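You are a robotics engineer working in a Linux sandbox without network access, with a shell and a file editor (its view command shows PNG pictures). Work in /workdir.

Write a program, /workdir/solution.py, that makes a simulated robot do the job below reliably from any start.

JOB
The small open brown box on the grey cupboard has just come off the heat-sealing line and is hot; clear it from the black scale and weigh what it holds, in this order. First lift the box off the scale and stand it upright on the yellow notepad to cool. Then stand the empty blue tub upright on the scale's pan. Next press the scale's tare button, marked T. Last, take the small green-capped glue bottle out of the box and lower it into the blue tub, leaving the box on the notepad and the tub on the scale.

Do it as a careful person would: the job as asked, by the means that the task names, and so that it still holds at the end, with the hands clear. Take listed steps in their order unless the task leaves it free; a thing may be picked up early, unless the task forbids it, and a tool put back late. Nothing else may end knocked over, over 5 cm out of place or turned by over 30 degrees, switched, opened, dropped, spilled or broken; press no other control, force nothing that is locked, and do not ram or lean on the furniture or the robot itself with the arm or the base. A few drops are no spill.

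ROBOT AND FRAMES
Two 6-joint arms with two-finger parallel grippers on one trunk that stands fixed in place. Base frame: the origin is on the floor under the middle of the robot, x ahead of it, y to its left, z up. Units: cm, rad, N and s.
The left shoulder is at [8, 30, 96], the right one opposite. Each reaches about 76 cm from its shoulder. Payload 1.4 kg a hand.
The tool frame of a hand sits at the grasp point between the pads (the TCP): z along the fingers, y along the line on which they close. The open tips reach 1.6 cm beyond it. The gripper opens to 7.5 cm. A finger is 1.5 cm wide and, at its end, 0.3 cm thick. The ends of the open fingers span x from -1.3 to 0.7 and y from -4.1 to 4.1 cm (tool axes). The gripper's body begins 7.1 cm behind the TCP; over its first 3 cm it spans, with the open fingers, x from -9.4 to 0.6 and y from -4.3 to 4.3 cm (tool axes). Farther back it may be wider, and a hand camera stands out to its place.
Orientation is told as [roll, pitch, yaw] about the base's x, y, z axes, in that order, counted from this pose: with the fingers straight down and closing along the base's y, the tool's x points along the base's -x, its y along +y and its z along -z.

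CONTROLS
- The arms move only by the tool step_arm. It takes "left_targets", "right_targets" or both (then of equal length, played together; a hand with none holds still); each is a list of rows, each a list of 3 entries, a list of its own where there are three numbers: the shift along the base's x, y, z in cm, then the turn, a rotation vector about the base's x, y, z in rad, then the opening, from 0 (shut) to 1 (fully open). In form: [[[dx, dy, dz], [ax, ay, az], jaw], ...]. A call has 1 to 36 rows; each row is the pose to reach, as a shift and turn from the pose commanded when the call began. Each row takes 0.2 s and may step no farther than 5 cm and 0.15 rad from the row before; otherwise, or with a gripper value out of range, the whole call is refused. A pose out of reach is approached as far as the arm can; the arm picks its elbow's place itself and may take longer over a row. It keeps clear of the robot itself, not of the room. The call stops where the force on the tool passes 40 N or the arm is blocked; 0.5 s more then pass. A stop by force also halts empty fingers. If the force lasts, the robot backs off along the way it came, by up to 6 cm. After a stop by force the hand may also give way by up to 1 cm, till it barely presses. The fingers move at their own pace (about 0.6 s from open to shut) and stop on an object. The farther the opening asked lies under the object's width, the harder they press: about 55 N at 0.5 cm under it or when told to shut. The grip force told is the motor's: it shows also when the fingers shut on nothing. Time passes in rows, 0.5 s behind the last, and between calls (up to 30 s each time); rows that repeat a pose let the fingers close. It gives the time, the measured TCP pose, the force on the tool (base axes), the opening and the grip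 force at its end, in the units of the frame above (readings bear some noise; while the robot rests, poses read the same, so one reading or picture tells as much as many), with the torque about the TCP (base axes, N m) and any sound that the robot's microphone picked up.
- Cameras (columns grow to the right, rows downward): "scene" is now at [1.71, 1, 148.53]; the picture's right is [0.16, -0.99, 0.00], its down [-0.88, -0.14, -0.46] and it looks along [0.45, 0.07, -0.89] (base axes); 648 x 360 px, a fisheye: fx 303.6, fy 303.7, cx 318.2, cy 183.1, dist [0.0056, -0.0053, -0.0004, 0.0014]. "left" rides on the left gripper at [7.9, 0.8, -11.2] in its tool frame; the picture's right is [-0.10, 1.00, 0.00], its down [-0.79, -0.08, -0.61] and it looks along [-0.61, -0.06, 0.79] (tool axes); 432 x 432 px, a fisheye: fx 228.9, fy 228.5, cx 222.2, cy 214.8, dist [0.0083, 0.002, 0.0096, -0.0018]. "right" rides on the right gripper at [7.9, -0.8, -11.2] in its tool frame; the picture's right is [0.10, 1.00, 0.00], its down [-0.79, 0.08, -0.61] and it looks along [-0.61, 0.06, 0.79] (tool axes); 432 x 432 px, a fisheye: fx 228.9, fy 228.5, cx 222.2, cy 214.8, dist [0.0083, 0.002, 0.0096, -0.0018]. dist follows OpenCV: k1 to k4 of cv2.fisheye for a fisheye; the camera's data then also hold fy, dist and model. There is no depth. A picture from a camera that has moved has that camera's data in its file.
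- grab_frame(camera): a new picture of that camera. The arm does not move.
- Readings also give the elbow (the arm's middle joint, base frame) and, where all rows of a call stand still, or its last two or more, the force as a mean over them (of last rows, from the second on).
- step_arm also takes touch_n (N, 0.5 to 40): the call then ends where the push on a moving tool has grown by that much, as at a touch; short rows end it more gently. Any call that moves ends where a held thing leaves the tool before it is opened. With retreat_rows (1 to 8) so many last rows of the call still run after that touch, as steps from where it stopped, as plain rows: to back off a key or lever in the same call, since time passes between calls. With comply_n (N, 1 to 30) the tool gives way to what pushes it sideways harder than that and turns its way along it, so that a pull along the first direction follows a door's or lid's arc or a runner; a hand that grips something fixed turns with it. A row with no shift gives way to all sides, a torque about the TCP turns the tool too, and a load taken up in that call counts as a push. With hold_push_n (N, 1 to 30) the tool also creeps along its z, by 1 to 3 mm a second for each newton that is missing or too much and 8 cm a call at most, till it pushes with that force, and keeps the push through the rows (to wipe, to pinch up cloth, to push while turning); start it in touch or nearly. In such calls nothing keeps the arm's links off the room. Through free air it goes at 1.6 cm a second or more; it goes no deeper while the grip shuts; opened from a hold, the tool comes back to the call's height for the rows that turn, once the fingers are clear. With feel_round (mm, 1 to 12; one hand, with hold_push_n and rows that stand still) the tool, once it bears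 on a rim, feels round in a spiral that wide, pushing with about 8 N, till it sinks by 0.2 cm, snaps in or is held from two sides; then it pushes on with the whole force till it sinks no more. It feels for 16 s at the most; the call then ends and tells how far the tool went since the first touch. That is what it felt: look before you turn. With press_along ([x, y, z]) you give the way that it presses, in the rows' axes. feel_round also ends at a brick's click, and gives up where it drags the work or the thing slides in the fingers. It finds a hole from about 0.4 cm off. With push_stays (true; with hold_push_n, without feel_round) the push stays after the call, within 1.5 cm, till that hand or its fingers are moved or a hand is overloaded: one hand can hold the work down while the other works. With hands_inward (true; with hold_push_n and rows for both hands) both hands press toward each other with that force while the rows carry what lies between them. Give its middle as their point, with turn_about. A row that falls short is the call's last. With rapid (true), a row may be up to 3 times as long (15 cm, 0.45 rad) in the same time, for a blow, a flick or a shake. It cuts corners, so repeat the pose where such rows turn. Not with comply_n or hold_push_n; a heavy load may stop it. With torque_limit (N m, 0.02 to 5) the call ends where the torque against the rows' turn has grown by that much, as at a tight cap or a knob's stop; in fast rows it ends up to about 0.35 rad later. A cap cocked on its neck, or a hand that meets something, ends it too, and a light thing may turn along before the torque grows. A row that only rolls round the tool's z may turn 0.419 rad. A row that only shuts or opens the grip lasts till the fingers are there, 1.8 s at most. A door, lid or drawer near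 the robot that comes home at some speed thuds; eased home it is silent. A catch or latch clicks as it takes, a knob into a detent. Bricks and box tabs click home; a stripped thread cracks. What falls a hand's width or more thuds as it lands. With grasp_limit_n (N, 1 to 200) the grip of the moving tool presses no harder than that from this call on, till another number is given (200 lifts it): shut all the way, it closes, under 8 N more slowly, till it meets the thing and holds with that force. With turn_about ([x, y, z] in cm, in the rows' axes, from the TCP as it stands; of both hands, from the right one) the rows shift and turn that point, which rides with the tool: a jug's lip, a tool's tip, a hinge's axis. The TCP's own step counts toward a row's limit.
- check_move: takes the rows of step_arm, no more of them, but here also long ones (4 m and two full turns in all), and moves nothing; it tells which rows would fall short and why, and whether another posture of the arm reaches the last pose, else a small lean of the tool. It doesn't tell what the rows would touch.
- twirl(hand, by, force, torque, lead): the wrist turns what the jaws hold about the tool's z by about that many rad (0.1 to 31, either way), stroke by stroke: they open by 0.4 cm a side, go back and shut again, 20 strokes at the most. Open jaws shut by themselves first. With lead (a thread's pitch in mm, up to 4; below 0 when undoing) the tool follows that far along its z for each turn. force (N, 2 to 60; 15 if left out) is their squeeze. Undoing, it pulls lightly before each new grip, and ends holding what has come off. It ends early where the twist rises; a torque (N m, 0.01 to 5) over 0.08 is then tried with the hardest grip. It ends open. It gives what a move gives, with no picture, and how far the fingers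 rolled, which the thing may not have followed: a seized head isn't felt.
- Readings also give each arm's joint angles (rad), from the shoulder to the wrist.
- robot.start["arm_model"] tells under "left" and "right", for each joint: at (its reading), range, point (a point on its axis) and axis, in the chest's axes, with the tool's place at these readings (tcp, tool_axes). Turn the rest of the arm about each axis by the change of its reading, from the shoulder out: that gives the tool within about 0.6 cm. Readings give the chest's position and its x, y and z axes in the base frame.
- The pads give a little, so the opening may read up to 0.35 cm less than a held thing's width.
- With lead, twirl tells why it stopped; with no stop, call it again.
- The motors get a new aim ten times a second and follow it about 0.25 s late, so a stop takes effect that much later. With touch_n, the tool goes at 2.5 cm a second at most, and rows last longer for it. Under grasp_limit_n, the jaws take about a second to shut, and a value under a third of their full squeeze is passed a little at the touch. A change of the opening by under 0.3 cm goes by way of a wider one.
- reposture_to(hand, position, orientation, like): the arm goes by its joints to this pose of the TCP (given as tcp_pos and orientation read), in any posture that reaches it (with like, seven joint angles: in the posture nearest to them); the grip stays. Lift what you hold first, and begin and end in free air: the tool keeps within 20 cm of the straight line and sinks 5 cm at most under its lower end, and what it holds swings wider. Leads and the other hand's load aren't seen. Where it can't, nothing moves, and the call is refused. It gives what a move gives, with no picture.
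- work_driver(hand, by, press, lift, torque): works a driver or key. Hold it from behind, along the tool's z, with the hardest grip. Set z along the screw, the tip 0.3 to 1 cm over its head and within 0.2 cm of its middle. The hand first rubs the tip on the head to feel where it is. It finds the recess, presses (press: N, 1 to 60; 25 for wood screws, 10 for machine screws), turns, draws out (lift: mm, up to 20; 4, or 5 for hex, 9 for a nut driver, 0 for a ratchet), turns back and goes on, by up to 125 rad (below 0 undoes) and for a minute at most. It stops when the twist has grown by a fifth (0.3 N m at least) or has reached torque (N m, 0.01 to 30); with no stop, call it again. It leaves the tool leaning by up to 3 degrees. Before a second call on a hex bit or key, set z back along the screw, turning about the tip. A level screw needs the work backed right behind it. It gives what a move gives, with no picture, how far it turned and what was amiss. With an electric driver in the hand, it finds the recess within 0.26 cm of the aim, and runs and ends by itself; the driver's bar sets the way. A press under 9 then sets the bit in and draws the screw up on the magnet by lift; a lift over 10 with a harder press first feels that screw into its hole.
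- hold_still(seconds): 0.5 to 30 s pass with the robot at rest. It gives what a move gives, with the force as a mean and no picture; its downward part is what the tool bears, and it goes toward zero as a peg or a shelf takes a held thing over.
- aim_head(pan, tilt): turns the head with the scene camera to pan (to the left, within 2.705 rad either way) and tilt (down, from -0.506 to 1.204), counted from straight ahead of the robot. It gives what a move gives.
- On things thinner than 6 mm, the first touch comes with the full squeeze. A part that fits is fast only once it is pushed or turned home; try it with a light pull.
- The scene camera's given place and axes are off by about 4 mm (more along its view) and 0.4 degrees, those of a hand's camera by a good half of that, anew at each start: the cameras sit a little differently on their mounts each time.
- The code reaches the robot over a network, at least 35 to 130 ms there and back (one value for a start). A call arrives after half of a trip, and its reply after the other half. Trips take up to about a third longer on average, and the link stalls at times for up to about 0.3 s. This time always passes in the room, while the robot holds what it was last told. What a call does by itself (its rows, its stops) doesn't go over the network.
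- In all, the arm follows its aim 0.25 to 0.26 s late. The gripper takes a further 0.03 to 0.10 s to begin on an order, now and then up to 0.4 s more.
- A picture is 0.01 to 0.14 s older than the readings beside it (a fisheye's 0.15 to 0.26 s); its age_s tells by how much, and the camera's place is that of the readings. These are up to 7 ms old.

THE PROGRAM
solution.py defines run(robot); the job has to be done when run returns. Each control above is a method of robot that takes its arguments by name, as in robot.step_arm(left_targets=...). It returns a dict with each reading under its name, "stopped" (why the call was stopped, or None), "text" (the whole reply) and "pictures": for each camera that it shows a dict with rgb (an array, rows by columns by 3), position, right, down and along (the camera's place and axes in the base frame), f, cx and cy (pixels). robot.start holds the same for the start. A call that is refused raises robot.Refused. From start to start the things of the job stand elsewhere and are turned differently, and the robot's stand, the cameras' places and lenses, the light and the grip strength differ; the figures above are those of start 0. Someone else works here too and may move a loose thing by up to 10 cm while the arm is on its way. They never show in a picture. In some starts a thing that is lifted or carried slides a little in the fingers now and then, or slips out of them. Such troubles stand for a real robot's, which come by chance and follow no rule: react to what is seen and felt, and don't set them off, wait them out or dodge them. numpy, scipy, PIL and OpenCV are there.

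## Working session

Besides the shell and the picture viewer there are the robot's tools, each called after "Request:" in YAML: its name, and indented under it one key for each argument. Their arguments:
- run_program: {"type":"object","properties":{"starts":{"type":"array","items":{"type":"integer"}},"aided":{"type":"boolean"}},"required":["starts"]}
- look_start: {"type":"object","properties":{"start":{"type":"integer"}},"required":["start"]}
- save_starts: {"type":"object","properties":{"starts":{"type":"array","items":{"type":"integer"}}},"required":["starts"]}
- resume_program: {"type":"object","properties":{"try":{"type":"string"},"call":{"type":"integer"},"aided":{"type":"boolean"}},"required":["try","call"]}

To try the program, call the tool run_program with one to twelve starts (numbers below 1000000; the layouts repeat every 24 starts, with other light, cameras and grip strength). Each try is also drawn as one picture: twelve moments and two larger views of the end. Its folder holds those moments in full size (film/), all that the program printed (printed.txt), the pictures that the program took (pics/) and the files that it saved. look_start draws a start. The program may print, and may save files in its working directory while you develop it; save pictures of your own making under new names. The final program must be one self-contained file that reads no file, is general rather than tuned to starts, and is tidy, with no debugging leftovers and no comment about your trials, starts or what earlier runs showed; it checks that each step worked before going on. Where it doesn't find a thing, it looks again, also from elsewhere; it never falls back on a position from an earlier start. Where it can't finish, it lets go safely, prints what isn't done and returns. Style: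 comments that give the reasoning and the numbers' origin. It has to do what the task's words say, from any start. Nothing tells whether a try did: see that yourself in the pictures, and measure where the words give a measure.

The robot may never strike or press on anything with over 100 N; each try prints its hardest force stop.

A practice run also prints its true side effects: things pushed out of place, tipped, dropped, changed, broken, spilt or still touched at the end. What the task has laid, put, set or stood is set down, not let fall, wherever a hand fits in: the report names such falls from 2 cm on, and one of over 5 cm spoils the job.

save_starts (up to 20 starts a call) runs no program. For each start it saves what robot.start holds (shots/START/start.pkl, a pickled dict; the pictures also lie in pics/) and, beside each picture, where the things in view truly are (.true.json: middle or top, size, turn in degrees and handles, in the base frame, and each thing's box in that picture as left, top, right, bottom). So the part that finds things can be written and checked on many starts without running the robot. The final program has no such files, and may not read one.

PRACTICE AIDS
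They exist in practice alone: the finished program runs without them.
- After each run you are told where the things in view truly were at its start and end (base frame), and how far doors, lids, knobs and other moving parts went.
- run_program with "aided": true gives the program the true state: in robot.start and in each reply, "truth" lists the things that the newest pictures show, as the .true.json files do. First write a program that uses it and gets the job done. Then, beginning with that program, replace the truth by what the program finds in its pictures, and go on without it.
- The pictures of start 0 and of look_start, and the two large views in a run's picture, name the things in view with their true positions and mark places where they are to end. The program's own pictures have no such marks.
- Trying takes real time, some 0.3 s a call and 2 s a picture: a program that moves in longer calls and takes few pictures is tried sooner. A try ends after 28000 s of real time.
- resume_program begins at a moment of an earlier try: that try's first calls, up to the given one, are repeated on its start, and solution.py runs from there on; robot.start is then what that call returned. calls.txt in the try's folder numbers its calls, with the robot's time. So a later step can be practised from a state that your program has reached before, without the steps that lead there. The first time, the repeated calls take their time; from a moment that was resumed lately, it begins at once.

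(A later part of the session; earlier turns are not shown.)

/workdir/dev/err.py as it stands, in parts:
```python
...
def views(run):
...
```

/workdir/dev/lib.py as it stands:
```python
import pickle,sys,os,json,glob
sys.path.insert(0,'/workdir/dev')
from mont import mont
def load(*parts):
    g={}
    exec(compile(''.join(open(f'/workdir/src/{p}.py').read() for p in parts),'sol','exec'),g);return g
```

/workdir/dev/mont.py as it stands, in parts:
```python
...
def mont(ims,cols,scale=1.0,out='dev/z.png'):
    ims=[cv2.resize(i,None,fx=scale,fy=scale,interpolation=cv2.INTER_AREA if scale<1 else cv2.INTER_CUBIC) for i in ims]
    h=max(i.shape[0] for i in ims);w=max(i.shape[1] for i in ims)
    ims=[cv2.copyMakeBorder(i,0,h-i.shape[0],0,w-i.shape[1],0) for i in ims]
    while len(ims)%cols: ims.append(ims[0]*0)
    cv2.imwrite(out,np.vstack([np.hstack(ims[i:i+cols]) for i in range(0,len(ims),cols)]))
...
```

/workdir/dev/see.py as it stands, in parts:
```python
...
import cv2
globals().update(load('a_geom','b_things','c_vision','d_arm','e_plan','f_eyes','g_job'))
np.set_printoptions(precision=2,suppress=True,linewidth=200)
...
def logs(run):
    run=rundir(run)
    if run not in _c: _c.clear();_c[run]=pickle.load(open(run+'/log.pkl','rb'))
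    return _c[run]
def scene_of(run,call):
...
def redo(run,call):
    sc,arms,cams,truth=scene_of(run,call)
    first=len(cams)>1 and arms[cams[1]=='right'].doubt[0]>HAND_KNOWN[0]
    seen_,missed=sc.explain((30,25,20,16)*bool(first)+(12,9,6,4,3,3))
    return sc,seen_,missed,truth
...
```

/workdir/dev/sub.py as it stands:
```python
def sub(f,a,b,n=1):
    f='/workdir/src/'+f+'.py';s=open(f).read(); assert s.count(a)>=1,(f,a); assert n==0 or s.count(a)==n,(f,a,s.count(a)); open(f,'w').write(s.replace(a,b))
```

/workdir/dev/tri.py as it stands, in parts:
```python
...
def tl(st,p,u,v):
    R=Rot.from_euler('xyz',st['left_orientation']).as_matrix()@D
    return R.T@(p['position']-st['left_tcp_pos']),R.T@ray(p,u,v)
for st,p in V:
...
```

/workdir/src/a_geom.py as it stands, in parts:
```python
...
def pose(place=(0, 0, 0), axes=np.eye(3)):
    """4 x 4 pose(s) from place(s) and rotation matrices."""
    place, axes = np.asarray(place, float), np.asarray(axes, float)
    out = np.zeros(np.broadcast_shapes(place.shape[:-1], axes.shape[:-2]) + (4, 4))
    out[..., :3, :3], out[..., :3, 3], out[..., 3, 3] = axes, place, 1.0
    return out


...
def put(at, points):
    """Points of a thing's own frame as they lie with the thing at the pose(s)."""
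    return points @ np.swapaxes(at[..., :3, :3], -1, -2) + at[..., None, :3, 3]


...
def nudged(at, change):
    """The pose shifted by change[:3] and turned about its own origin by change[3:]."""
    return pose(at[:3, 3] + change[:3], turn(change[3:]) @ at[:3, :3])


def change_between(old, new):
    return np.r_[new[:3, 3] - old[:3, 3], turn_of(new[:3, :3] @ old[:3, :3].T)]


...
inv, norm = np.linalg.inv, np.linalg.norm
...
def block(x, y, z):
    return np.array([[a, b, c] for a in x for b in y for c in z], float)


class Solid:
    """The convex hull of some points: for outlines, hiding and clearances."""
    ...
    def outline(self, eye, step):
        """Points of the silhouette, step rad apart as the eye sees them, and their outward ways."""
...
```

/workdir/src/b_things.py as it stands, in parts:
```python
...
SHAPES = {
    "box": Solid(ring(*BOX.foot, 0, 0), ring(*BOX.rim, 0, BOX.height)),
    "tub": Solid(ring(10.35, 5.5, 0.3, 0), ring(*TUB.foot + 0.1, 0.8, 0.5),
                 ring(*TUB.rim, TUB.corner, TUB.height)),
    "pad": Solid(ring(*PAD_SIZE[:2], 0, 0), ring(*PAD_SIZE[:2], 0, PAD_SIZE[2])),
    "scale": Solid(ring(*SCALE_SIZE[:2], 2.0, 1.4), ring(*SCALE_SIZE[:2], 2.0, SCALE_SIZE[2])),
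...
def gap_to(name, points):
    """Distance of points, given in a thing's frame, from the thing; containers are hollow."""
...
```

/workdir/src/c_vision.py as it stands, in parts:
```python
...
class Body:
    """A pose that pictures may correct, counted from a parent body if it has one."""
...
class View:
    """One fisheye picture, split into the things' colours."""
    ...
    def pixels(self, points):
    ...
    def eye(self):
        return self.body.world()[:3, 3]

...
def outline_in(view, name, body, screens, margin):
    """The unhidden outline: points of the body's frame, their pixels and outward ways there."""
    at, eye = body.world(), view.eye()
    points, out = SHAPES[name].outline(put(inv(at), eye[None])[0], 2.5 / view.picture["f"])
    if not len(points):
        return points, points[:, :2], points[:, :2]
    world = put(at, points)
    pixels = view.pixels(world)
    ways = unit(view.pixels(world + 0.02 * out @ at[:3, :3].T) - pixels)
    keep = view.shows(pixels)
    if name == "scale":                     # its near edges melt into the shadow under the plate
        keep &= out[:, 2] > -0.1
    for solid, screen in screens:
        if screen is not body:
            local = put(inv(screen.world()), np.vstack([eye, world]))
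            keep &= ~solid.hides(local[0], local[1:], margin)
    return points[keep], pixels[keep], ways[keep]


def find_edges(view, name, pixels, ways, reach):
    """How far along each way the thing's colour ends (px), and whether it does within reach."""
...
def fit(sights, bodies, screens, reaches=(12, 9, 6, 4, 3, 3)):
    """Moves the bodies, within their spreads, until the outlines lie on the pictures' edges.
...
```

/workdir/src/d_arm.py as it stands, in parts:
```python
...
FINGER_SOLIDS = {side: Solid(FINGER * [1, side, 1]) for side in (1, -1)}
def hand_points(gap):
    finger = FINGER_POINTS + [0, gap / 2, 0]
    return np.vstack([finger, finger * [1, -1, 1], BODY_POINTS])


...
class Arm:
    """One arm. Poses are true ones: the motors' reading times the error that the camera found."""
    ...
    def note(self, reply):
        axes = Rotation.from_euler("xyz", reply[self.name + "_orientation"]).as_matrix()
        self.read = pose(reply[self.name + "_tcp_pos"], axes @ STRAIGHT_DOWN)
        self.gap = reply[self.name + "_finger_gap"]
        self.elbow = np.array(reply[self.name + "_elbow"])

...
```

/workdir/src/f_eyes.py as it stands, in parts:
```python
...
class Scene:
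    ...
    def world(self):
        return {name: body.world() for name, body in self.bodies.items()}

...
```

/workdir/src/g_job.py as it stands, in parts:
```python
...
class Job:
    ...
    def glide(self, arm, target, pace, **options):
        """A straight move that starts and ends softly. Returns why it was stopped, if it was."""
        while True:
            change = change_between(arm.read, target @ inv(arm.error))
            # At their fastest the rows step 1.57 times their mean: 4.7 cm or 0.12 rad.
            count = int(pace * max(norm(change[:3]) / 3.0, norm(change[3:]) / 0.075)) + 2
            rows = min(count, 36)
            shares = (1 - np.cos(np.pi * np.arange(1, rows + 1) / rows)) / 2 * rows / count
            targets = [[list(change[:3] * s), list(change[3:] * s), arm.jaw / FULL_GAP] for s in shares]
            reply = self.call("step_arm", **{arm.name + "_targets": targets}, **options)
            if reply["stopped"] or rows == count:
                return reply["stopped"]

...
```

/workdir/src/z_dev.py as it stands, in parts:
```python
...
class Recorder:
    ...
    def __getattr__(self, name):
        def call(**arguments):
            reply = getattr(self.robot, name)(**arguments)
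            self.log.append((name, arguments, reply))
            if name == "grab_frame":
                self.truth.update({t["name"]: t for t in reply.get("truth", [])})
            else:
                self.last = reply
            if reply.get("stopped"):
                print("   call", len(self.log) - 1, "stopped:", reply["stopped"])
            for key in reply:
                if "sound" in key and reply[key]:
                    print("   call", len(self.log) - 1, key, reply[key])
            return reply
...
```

View /workdir/dev/z.png

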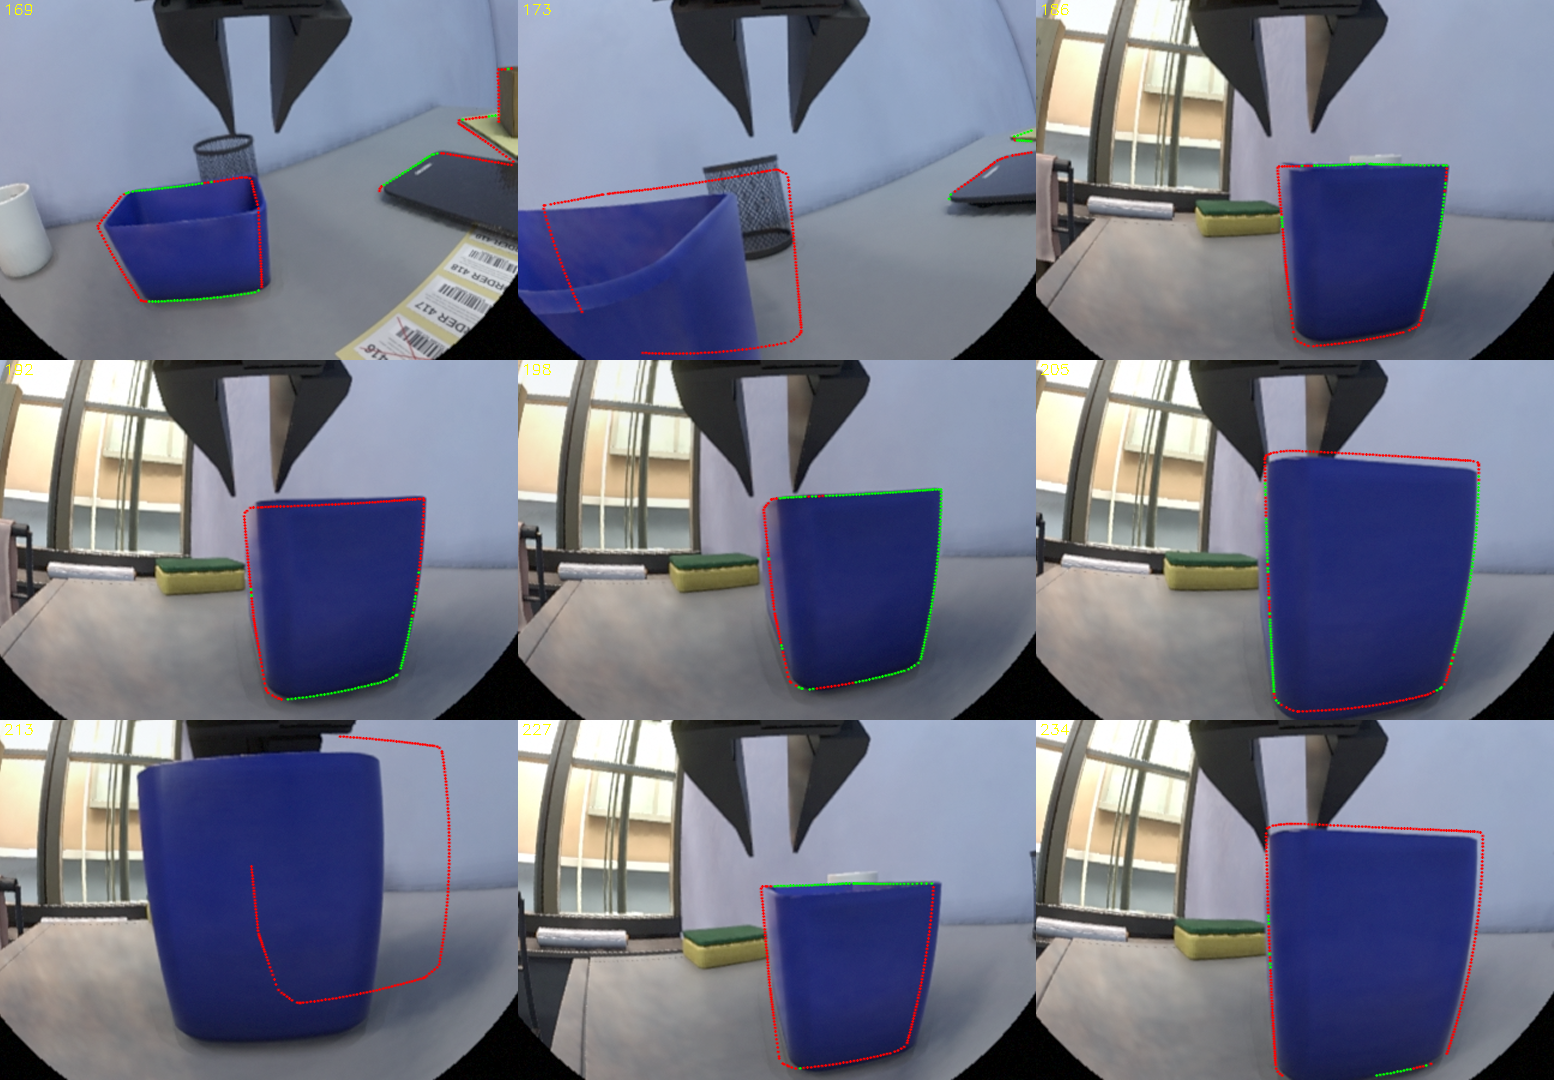

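```bash
cd /workdir; python3 - <<'E'
import sys;sys.path.insert(0,'dev')
from see import *
log,looks=logs('4')
prev=None
for i,(n,a,r) in enumerate(log):
    if n=='grab_frame':continue
    if n=='step_arm' and (186<i<211 or 227<i<240):
        t=a['left_targets'][-1];d=np.array(r['left_tcp_pos'])-prev['left_tcp_pos']
        print(i,np.round(t[0],2),np.round(t[1],3),'got',d,np.array(r['left_orientation'])-prev['left_orientation'],r['left_contact_force'],r['left_joint angles'][3:])
    prev=r
for c in (192,198,205,227,234):
    sc=redo('4',c)[0];T=inv(sc.bodies['tub'].world())@sc.hands['left'].at
    print(c,T[:3,3],T[:3,2],T[:3,1],gap_to('tub',put(T,hand_points(2.2))).min())
E
```

```text
187 [ 0.41  0.9  -0.89] [ 0.02  0.02 -0.01] got [ 0.42  0.95 -1.1 ] [ 0.04 -0.01 -0.05] [3.0, -1.1, 1.9] [0.976, 0.764, 2.623, 1.051]
188 [-0.01 -0.05  0.21] [-0.  0.  0.] got [-0.06  0.04  0.1 ] [ 0.03  0.   -0.02] [-12.1, 4.4, -1.0] [0.948, 0.798, 2.623, 1.054]
189 [ 0.05 -0.09  0.11] [-0.   -0.01 -0.  ] got [0.16 0.   0.02] [-0.02 -0.    0.01] [3.2, -1.7, 0.7] [0.953, 0.782, 2.623, 1.049]
193 [ 0.21 -0.03  0.28] [-0.01  0.03 -0.03] got [ 0.06  0.1  -0.06] [ 0.05  0.01 -0.06] [-0.7, -0.6, 0.6] [0.948, 0.778, 2.604, 1.011]
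194 [ 0.15 -0.13  0.34] [-0.01 -0.   -0.01] got [ 0.18 -0.12 -0.01] [ 0.01  0.   -0.02] [0.9, 0.1, -0.8] [0.953, 0.761, 2.595, 0.986]
195 [-0.03 -0.01  0.35] [-0.01 -0.01  0.  ] got [-0.11 -0.02 -0.14] [ 0.    0.01 -0.  ] [0.7, -0.8, -1.5] [0.951, 0.77, 2.588, 0.993]
199 [0.27 0.08 0.53] [-0.   -0.01 -0.03] got [ 0.26 -0.02  0.61] [-0.03 -0.    0.  ] [0.7, -1.1, -1.3] [0.998, 0.707, 2.573, 0.948]
200 [ 0.01  0.1  -0.08] [0. 0. 0.] got [0.01 0.12 0.02] [0. 0. 0.] [2.4, -0.7, 0.3] [0.998, 0.705, 2.573, 0.944]
201 [-0.   -0.02 -0.1 ] [0. 0. 0.] got [ 0.06 -0.04  0.26] [ 0. -0.  0.] [-2.2, 1.4, -2.0] [0.986, 0.716, 2.573, 0.944]
202 [ 0.99  2.01 -3.96] [ 0.  0. -0.] got [ 1.61  1.81 -1.69] [-0.12 -0.03  0.11] [0.1, -1.8, 2.9] [1.052, 0.522, 2.564, 0.883]
206 [-0.68  0.26 -2.51] [-0.01  0.08  0.02] got [-0.88  0.44 -3.22] [ 0.19  0.05 -0.15] [-7.2, 0.9, 0.6] [0.979, 0.641, 2.557, 0.92]
207 [ 0.2  -0.18  0.71] [-0.01 -0.02  0.  ] got [-0.09 -0.13  0.01] [-0.    0.01  0.  ] [-4.7, 1.3, 0.8] [0.976, 0.651, 2.552, 0.927]
208 [ 0.29 -0.05  0.7 ] [ 0.   -0.02  0.01] got [ 0.08 -0.03  0.19] [-0.02  0.    0.02] [7.6, -2.9, -0.6] [0.967, 0.661, 2.552, 0.937]
209 [0 0 0] [0 0 0] got [ 0.    0.04 -0.02] [0. 0. 0.] [1.3, -1.3, -0.2] [0.969, 0.661, 2.552, 0.937]
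210 [-0. -0.  2.] [ 0. -0.  0.] got [0.   0.03 1.13] [ 0.02  0.01 -0.02] [-0.5, -0.8, -2.6] [0.913, 0.724, 2.552, 0.937]
228 [ 0.32  0.27 -0.97] [-0.   -0.01 -0.04] got [ 0.27  0.19 -0.99] [ 0.02 -0.01 -0.05] [0.3, -0.8, 1.1] [1.464, 0.319, 2.512, 0.738]
229 [0.05 0.08 0.02] [-0.02 -0.01 -0.01] got [ 0.08  0.21 -0.63] [-0.03  0.01  0.01] [2.3, -1.5, 0.5] [1.485, 0.29, 2.484, 0.731]
230 [-0.03 -0.13  0.65] [ 0.   -0.01  0.  ] got [-0.21 -0.06 -0.03] [ 0.02  0.01 -0.01] [-4.4, 1.6, -2.4] [1.478, 0.314, 2.484, 0.742]
231 [ 1.48  1.77 -2.92] [ 0.   -0.02  0.  ] got [ 2.02  1.59 -0.27] [-0.14 -0.05  0.14] [-6.1, -0.3, 2.8] [1.482, 0.162, 2.478, 0.695]
235 [-0.43  0.45 -2.83] [-0.01  0.08  0.02] got [ 0.02  0.24 -1.92] [ 0.1   0.03 -0.08] [-4.2, -0.7, 5.1] [1.44, 0.208, 2.471, 0.705]
236 [-0.45  0.21 -0.91] [-0.01  0.02  0.01] got [ 0.04  0.12 -0.07] [0.   0.   0.01] [-5.6, 0.6, 6.5] [1.415, 0.239, 2.478, 0.724]
237 [-0.49  0.09 -0.84] [-0.01  0.02 -0.  ] got [ 0.06  0.12 -0.02] [-0.03 -0.01  0.02] [-3.9, -0.5, 8.1] [1.433, 0.209, 2.477, 0.719]
238 [0 0 0] [0 0 0] got [-1.26  0.24 -2.43] [ 0.11  0.05 -0.09] [-4.2, 0.1, 2.9] [1.456, 0.246, 2.452, 0.731]
239 [-0. -0.  2.] [-0.  0.  0.] got [-0.78  0.12 -0.06] [ 0.08  0.03 -0.06] [-1.0, 0.0, -0.6] [1.435, 0.325, 2.445, 0.738]
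192 [-2.83  3.85 10.51] [ 0.91 -0.01 -0.42] [-0.03  1.   -0.09] 1.0354588470991541
198 [-2.95  3.84 10.28] [ 0.9  -0.   -0.44] [-0.03  1.   -0.06] 0.896967781001223
205 [-0.47  2.91  9.65] [ 0.92 -0.08 -0.39] [ 0.03  0.99 -0.14] -0.016339465126179675
227 [-3.14  3.76 11.78] [ 0.9   0.01 -0.44] [-0.04  1.   -0.07] 1.8828569230559629
234 [-0.69  3.03 10.01] [ 0.92 -0.07 -0.39] [ 0.02  0.99 -0.13] 0.09752005738278591
```

```bash
cd /workdir; cat > dev/lag.py <<'E'
from see import *
log,looks=logs(sys.argv[1]);side=sys.argv[2];lo,hi=int(sys.argv[3]),int(sys.argv[4])
arm=Arm(side);arm.note(log[0][2]);cmd=arm.read.copy()
for i,(n,a,r) in enumerate(log):
    if n=='grab_frame':continue
    old=arm.read;arm.note(r);mv=side+'_targets' in a
    if mv: t=a[side+'_targets'][-1];cmd=nudged(cmd,np.r_[t[0],t[1]])
    c=change_between(cmd,arm.read)
    if lo<=i<=hi and (mv or norm(change_between(old,arm.read)[:3])>.05): print(i,'n%d'%len(a[side+'_targets']) if mv else n[:4],'%.1f'%norm(t[0]) if mv else '','off',c[:3],np.degrees(c[3:]).round(1),np.round(r[side+'_contact_force']).astype(int),r['stopped'] or '')
E
python3 dev/lag.py 4 right 0 160
```

```text
3 n13 23.4 off [ 0.12  0.05 -0.18] [ 0.1  0.7 -0.2] [ 2  2 -2] 
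14 n10 26.3 off [-0.12 -0.21 -0.04] [ 0.3 -0.2 -0. ] [-4 -2 -3] 
21 n10 25.3 off [-0.01  0.01 -0.1 ] [ 0.1  0.1 -0.1] [ 3  0 -1] 
24 n2 0.0 off [ 0.01  0.01 -0.05] [ 0.1 -0.  -0. ] [1 0 1] 
25 n15 41.5 off [-0.17 -0.2   0.41] [ 0.3 -0.5  0.3] [-6 -4 -4] 
26 hold  off [-0.09 -0.16  0.35] [ 0.3 -0.5  0.3] [-5 -4 -3] 
29 n7 6.4 off [-0.41 -0.01  0.36] [-0.1  0.1 -0.2] [-7 -2 -2] 
33 n4 0.8 off [-0.15  0.16  0.62] [ 0.1 -0.3  0. ] [1 1 2] 
34 n3 0.4 off [-0.13  0.18 -0.04] [-0.1  0.   0.2] [1 0 0] 
35 n3 0.7 off [-0.19  0.32 -0.47] [-0.1  0.4  0.2] [4 2 0] 
36 hold  off [-0.17  0.21 -0.5 ] [-0.2  0.5  0.1] [ 0  0 -1] 
39 n4 0.7 off [-0.11  0.22  0.36] [ 0.1 -0.5 -0.3] [0 1 2] 
40 n4 0.9 off [-0.    0.11  0.96] [ 0.5 -1.3 -0.3] [-1  0  0] 
41 n3 0.6 off [-0.02  0.11  0.97] [ 0.6 -1.1 -0.1] [-1  0  1] 
45 n3 1.0 off [ 0.1   0.05 -0.16] [ 0.2 -0.3  0. ] [ 0 -1 -1] 
46 n2 1.6 off [ 0.03 -0.06 -1.53] [-0.6  1.2  0. ] [ 0 -1 -3] 
47 n17 46.2 off [-0.02  0.06 -0.27] [-0.1  0.1 -0.5] [ 1  2 -2] 
48 n2 2.8 off [-0.1   0.02  0.42] [ 0.  -0.4 -0.2] [ 0 -2  3] 
51 n2 0.0 off [-0.1   0.04  0.39] [ 0.1 -0.4 -0.1] [-1 -1  1] 
52 n15 41.9 off [-0.12 -0.15  0.25] [ 0.5 -0.5  0. ] [-6 -4 -4] 
56 n7 7.2 off [-0.27 -0.04  0.28] [0.2 0.1 0. ] [-1 -1  1] 
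60 n4 0.7 off [-0.2   0.15  0.79] [ 0.4 -0.8 -0.3] [0 1 2] 
61 n3 0.6 off [-0.11  0.04  0.78] [ 0.3 -1.  -0.1] [-1  1  2] 
62 n2 0.1 off [-0.1   0.02  0.61] [ 0.1 -0.7 -0. ] [-2 -1  1] 
63 hold  off [-0.07 -0.08  0.61] [ 0.1 -0.7 -0. ] [-4 -2 -1] 
66 n3 1.2 off [ 0.07 -0.04 -0.73] [-0.4  0.4  0. ] [ 5  2 -1] 
67 n2 1.6 off [-0.01 -0.17 -1.26] [-0.7  0.9  0. ] [ 1  0 -2] 
68 n17 46.4 off [-0.18  0.06 -0.19] [-0.  -0.1 -0.2] [ 0  3 -2] 
69 n2 2.7 off [-0.22 -0.01  0.29] [ 0.3 -0.4 -0.3] [ 1 -2  5] 
70 hold  off [-0.22  0.02  0.24] [ 0.4 -0.4 -0.3] [ 0 -1  1] 
72 n2 0.0 off [-0.19  0.05  0.25] [ 0.4 -0.3 -0.3] [0 0 2] 
73 n15 41.8 off [-0.1  -0.14  0.39] [ 0.3 -0.5 -0.1] [-4 -3 -1] 
77 n8 7.4 off [-0.42  0.06  0.15] [0.3 0.6 0.1] [-6 -3 -2] 
81 n4 1.0 off [-0.37  0.06  0.29] [ 0.1  0.2 -0.1] [-3  0  0] 
82 n2 0.1 off [-0.31  0.1   0.45] [-0.1 -0.2 -0.2] [-6 -3 -2] 
83 n2 0.2 off [-0.19  0.07  0.63] [ 0.1 -0.6 -0. ] [3 2 2] 
87 n3 1.0 off [ 0.07  0.06 -0.42] [-0.2  0.   0. ] [ 1  1 -2] 
88 n17 46.9 off [-0.07 -0.03 -0.06] [ 0.   0.1 -0.4] [ 0  3 -2] 
91 n2 0.0 off [-0.07 -0.04 -0.04] [ 0.   0.1 -0.4] [-1  3 -2] 
92 n15 41.9 off [-0.13 -0.08  0.35] [ 0.3 -0.7  0.3] [-7 -3 -4] 
93 hold  off [-0.11 -0.09  0.26] [ 0.2 -0.6  0.2] [-5 -2 -2] 
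96 n8 7.6 off [-0.29  0.2   0.78] [ 0.8 -0.4  0.2] [-4 -2  1] 
100 n4 1.1 off [-0.24  0.15  0.5 ] [ 0.5 -0.3  0.3] [-6 -3  0] 
101 n2 0.3 off [-0.15  0.13  0.36] [ 0.4 -0.3  0.4] [-2 -1  0] 
102 n2 0.2 off [-0.09  0.15  0.23] [ 0.3 -0.3  0.5] [-3 -2 -1] 
106 n5 0.3 off [-0.21  0.08  0.25] [ 0.1 -0.3 -0.4] [-6 -3 -3] 
107 n3 0.1 off [-0.25  0.13  0.31] [-0.  -0.4 -0.4] [-3 -1 -1] 
111 n3 1.0 off [ 0.03  0.06 -0.69] [-0.3  0.2 -0.3] [-1 -1 -1] 
112 n2 1.6 off [ 0.01  0.09 -1.32] [-0.6  0.8 -0.2] [-6 -3 -4] 
113 n17 46.6 off [-0.03  0.13 -0.2 ] [-0.1 -0.1 -0.1] [-1  3 -5] 
114 n2 2.7 off [-0.22  0.07  0.37] [ 0.3 -0.4 -0.2] [0 0 3] 
117 n2 0.0 off [-0.22  0.08  0.35] [ 0.4 -0.4 -0.2] [-1 -1  2] 
118 n15 41.9 off [-0.01 -0.28  0.41] [ 0.3 -0.5  0.2] [-10  -6  -5] 
122 n8 7.2 off [-0.21 -0.03  0.59] [ 0.6 -0.2  0. ] [-10  -6  -2] 
123 hold  off [-0.17 -0.1   0.48] [ 0.5 -0.1  0. ] [-4 -1 -1] 
126 n4 0.8 off [-0.4   0.02  0.32] [ 0.2  0.1 -0.1] [-5 -2 -1] 
127 n2 0.3 off [-0.19  0.04  0.42] [ 0.1 -0.2 -0.1] [3 4 2] 
128 n2 0.2 off [-0.04  0.11  0.33] [ 0.  -0.5 -0.1] [8 3 2] 
132 n3 0.2 off [-0.21  0.1   0.1 ] [-0.1 -0.4  0.3] [-10  -6  -3] 
133 n2 0.3 off [-0.15  0.11  0.57] [ 0.2 -0.6  0.2] [-7 -3 -1] 
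134 n3 0.5 off [-0.05  0.12  0.88] [ 0.5 -0.7  0.1] [-2  0  0] 
138 n3 0.5 off [-0.11  0.15  0.12] [0.3 0.1 0. ] [5 4 2] 
139 n3 0.7 off [-0.12  0.2  -0.59] [ 0.2  0.6 -0. ] [3 2 1] 
140 n3 0.7 off [-0.13  0.2  -1.2 ] [-0.1  1.2 -0.1] [ 0 -1 -2] 
141 n13 4.2 off [-0.11  0.21  0.7 ] [ 0.3 -0.4  0.1] [-8 -4  0] 
142 hold  off [-0.09  0.16  0.72] [ 0.3 -0.5  0. ] [-4 -2  0] 
145 n6 1.8 off [-0.02  0.19  1.1 ] [ 0.3 -1.   0.2] [0 0 1] 
146 n3 0.4 off [-0.12  0.17  0.83] [ 0.3 -0.8  0.1] [-11  -4  -2] 
147 n2 0.3 off [-0.2   0.15  0.51] [ 0.4 -0.3  0.1] [-7 -2  0] 
148 n5 0.0 off [-0.11  0.21  0.62] [ 0.2 -0.4  0.2] [-5 -2  0] 
149 n7 2.0 off [-0.38  0.07 -0.44] [-0.3  0.8  0.1] [-5 -2 -1] 
153 n36 25.5 off [-0.2   0.46 -0.11] [0.6 0.8 1.1] [-4 -1  0] 
154 n4 1.9 off [-0.16  0.36  0.03] [0.5 0.5 1. ] [-3  0 -1] 
158 n9 0.0 off [-0.08  0.22  0.19] [ 0.6 -0.1  0.6] [-4  0 -1] 
159 n9 5.8 off [-0.14 -0.08  0.11] [ 0.6 -0.   0.3] [-5 -2 -2] 
160 n2 1.6 off [-0.05 -0.04 -0.02] [0.6 0.1 0.2] [2 2 0] 
```

```bash
cd /workdir; python3 - <<'E'
import sys;sys.path.insert(0,'dev')
from see import *
ims=[]
def add(p,read,gap):
    at=pose(p["position"],np.array([p["right"],p["down"],p["along"]]).T)
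    v=View(p,Body(inv(read)@at));s=5
    im=cv2.resize((255*(v.rgb[:,:,::-1]/255)**.6).astype(np.uint8),None,fx=s,fy=s,interpolation=cv2.INTER_CUBIC)
    for side in (1,-1):
        pts,_=FINGER_SOLIDS[side].outline(v.eye()-[0,side*gap/2,0],.006)
        for q in v.pixels(pts+[0,side*gap/2,0]): cv2.circle(im,tuple(np.round((q+.5)*s-.5).astype(int)),1,(0,255,0),-1)
    ims.append(im[165*s:235*s,140*s:300*s][::-1,::-1])
for c in (9,17):
    sc,arms,cams,_=scene_of('4',c);a=arms[cams[1]=='right'];add(sc.views[1].picture,a.read,a.gap)
for s in (1,2):
    d=pickle.load(open(f'shots/{s}/start.pkl','rb'))
    for n in ('left','right'):
        a=Arm(n);a.note(d);add(d['pictures'][n],a.read,a.gap)
mont(ims,2)
E
```

```text
(no output)
```

View /workdir/dev/z.png

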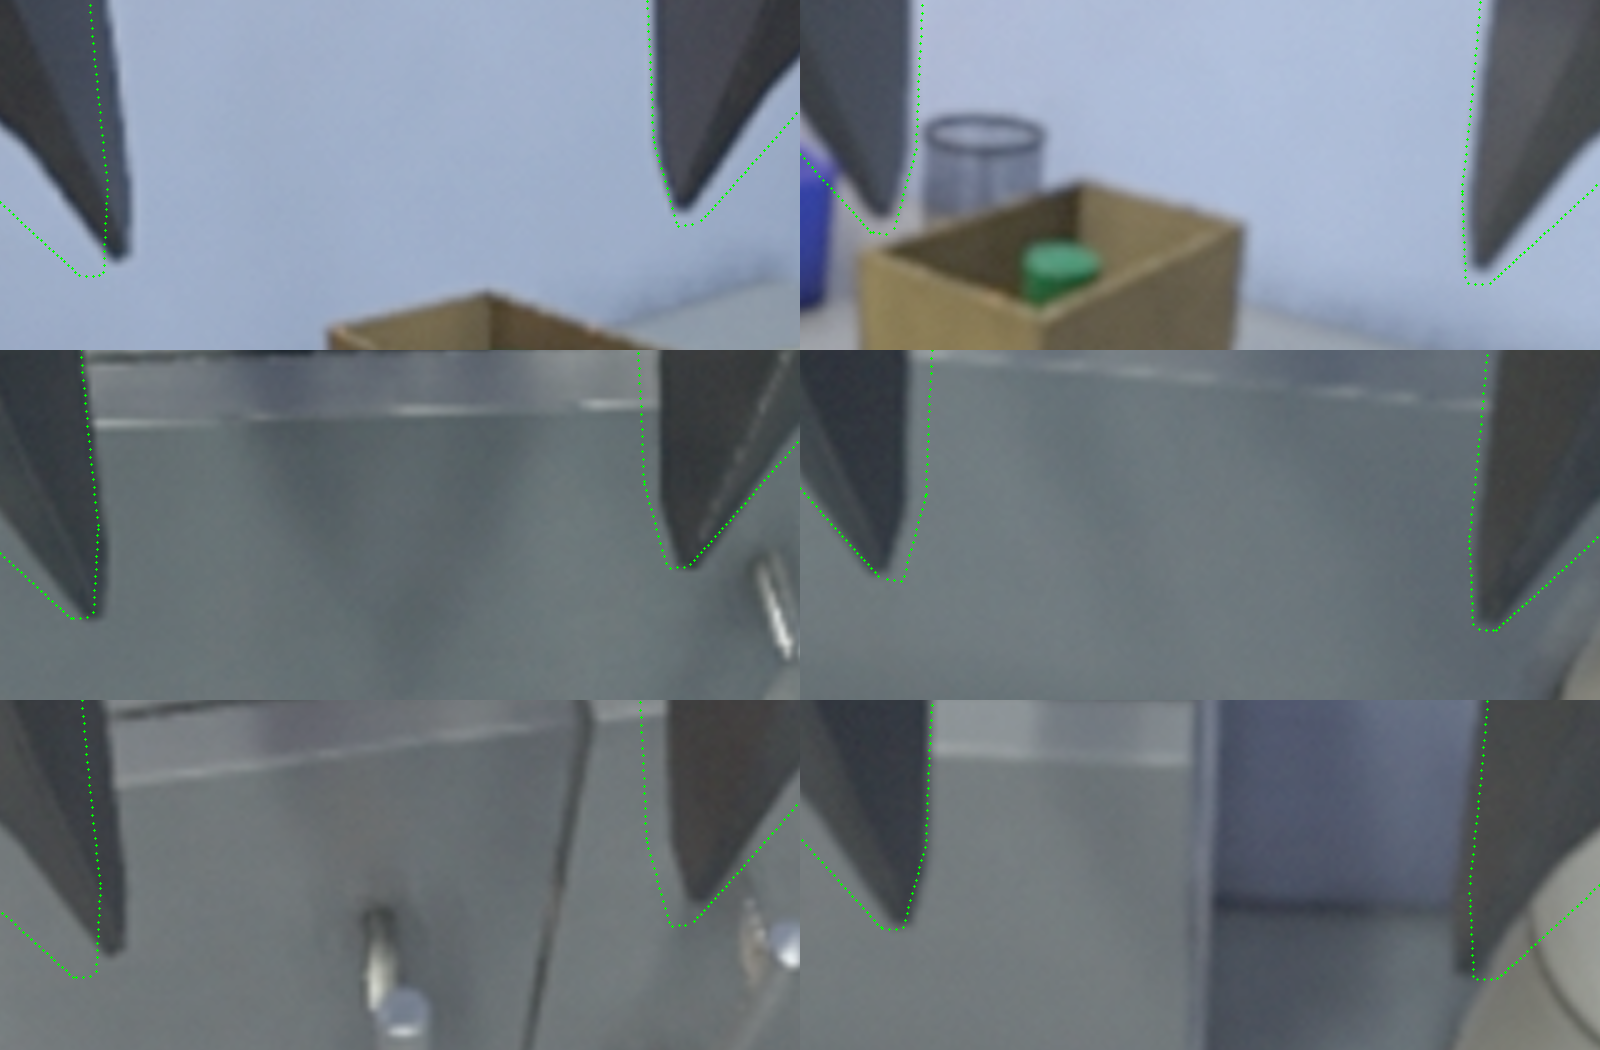

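```bash
cd /workdir; cat > dev/tipfit.py <<'E'
from see import *
from scipy.optimize import least_squares
def tipsolid(x,side):
    z0,x0,t0,t1,x2=x
    return Solid(np.vstack([block([0.7,x0],[0,t0],[z0]),block([0.7,x2],[0,t1],[-2])])*[1,side,1])
data=[]
for s in range(24):
    d=pickle.load(open(f'shots/{s}/start.pkl','rb'))
    for n in ('left','right'):
        a=Arm(n);a.note(d);data.append((d['pictures'][n],a.read,a.gap))
def one(x,p,read,gap):
    at=pose(p["position"],np.array([p["right"],p["down"],p["along"]]).T)
    v=View(p,Body(inv(read)@at,[.25]*3+[.004]*3))
    g=cv2.GaussianBlur(v.rgb.mean(2),(0,0),.7);v.masks={};sights=[]
    for side in (1,-1):
        u,w=v.pixels(np.array([0,side*gap/2,1.])).astype(int)
        win=g[w-15:w+15,u-15:u+15]
        v.masks[side]=(g<np.percentile(win,[8,70]).mean()).astype(np.float32)
        SHAPES[side]=tipsolid(x,side);sights.append((v,side,Body(pose([0,side*gap/2,0]))))
    scr=[(Solid(block([-6,2],[-7,7],[-1.2,-3])),Body(np.eye(4)))]
    sc=fit(sights,[v.body],scr,(9,6,4,3,3))
    res=[]
    for _,side,b in sights:
        pts,px,w=outline_in(v,side,b,scr,.2);o,f=find_edges(v,side,px,w,3);res+=[(side,p,oo) for p,oo,ff in zip(pts,o,f) if ff]
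    return change_between(v.body.prior,v.body.at),sc,res
for x in [(1.5,-.7,.22,.95,-3.9),(1.45,-.7,.17,.95,-3.9),(1.45,-.7,.17,1.0,-3.7)]:
    out=[one(x,*d) for d in data]
    good=[o for o in out if min(s[1] for s in o[1])>.85]
    C=np.array([o[0] for o in good]);print(x,len(good),'mean',C.mean(0)[:3],'sd',C.std(0)[:3],out[0][1])
    R=np.array([[abs(p[1]),p[0],p[2],o] for g in good for s,p,o in g[2]])
    for nm,m in [('outer z<0',(R[:,0]>.15)&(R[:,2]<0)),('outer z>0',(R[:,0]>.15)&(R[:,2]>0)&(R[:,2]<1.4)),('inner z<0',(R[:,0]<.01)&(R[:,2]<0.3)),('inner z>0',(R[:,0]<.01)&(R[:,2]>.3)&(R[:,2]<1.4)),('end',(R[:,0]<.01)&(R[:,2]>1.4)),('tip',(R[:,0]>.01)&(R[:,2]>1.4))]: print('   ',nm,m.sum(),R[m,3].mean().round(2),R[m,3].std().round(2))
E
python3 dev/tipfit.py
```

```text
Traceback (most recent call last):
  File "/workdir/dev/tipfit.py", line 27, in <module>
    out=[one(x,*d) for d in data]
         ~~~^^^^^^
  File "/workdir/dev/tipfit.py", line 24, in one
    pts,px,w=outline_in(v,side,b,scr,.2);o,f=find_edges(v,side,px,w,3);res+=[(side,p,oo) for p,oo,ff in zip(pts,o,f) if ff]
                                             ~~~~~~~~~~^^^^^^^^^^^^^^^
  File "sol", line 323, in find_edges
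  File "sol", line 276, in sample
cv2.error: OpenCV(4.12.0) /io/opencv/modules/imgproc/src/imgwarp.cpp:1703: error: (-215:Assertion failed) !_map1.empty() in function 'remap'
```

```bash
cd /workdir/dev; python3 - <<'E'
from sub import sub
sub('c_vision','''        keep &= out[:, 2] > -0.1
''','''        keep &= out[:, 2] > -0.1
    if name in (1, -1):                     # a fingertip's shape is cut off toward the hand
        keep &= points[:, 2] > -1.5
''')
s=open('tipfit.py').read().replace("scr=[(Solid(block([-6,2],[-7,7],[-1.2,-3])),Body(np.eye(4)))]","scr=[]");open('tipfit.py','w').write(s)
E
cd ..; python3 dev/tipfit.py
```

```text
(1.5, -0.7, 0.22, 0.95, -3.9) 28 mean [0.   0.04 0.24] sd [0.23 0.15 0.17] [(48, np.float64(0.8541666666666666)), (49, np.float64(0.9795918367346939))]
    outer z<0 412 -0.26 0.42
    outer z>0 380 0.05 0.33
    inner z<0 799 -1.07 0.57
    inner z>0 495 -0.15 0.27
    end 441 0.66 0.53
    tip 96 0.44 0.4
(1.45, -0.7, 0.17, 0.95, -3.9) 27 mean [-0.03  0.05  0.18] sd [0.22 0.14 0.18] [(47, np.float64(0.8723404255319149)), (48, np.float64(0.9791666666666666))]
    outer z<0 402 -0.46 0.4
    outer z>0 368 0.24 0.43
    inner z<0 773 -1.02 0.58
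    inner z>0 475 -0.08 0.25
    end 410 0.72 0.5
    tip 65 0.39 0.48
(1.45, -0.7, 0.17, 1.0, -3.7) 43 mean [-0.03  0.04  0.19] sd [0.23 0.14 0.21] [(47, np.float64(0.9361702127659575)), (46, np.float64(1.0))]
    outer z<0 641 -0.7 0.45
    outer z>0 589 0.27 0.5
    inner z<0 1198 -0.71 0.49
    inner z>0 738 -0.08 0.24
    end 645 0.68 0.5
    tip 99 0.42 0.38
```

```bash
cd /workdir; python3 - <<'E'
s=open('dev/tipfit.py').read()
s=s[:s.index('for x in [(1.5')]
s=s.replace("z0,x0,t0,t1,x2=x","z0,x0,t0,t1,x2,y0,z1=x").replace("block([0.7,x0],[0,t0],[z0]),block([0.7,x2],[0,t1],[-2])","block([0.7],[y0,t0],[z0]),block([x0],[y0,t0],[z1]),block([0.7,x2],[y0,t1],[-2])")
s+='''
from scipy.optimize import minimize
def cost(x):
    out=[one(x,*d) for d in data[::1]]
    C=np.array([o[0] for o in out]);R=np.array([o for g in out for s,p,o in g[2]])
    m=np.median(C,0);c=np.minimum(R**2,2).mean()+(m[[0,2]]**2).sum()*8
    return c,m,R.std(),C.std(0)
x0=np.array([1.4,-.8,.22,.95,-3.3,.03,1.5])
r=minimize(lambda x:cost(x)[0],x0,method='Nelder-Mead',options=dict(maxfev=140,initial_simplex=np.vstack([x0,x0+np.diag([.1,.3,.05,.08,.4,.04,.1])])))
print(r.x,cost(r.x))
'''
open('dev/tipfit2.py','w').write(s)
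E
time python3 dev/tipfit2.py
```

```text
[ 1.42 -0.5   0.24  0.89 -3.15  0.01  1.5 ] (np.float64(0.07224425440267243), array([ 0.02,  0.01,  0.01,  0.  ,  0.  , -0.  ]), np.float64(0.3290955267661999), array([0.24, 0.13, 0.25, 0.  , 0.  , 0.  ]))
real	4m19.795s
user	4m1.073s
sys	0m15.140s
```

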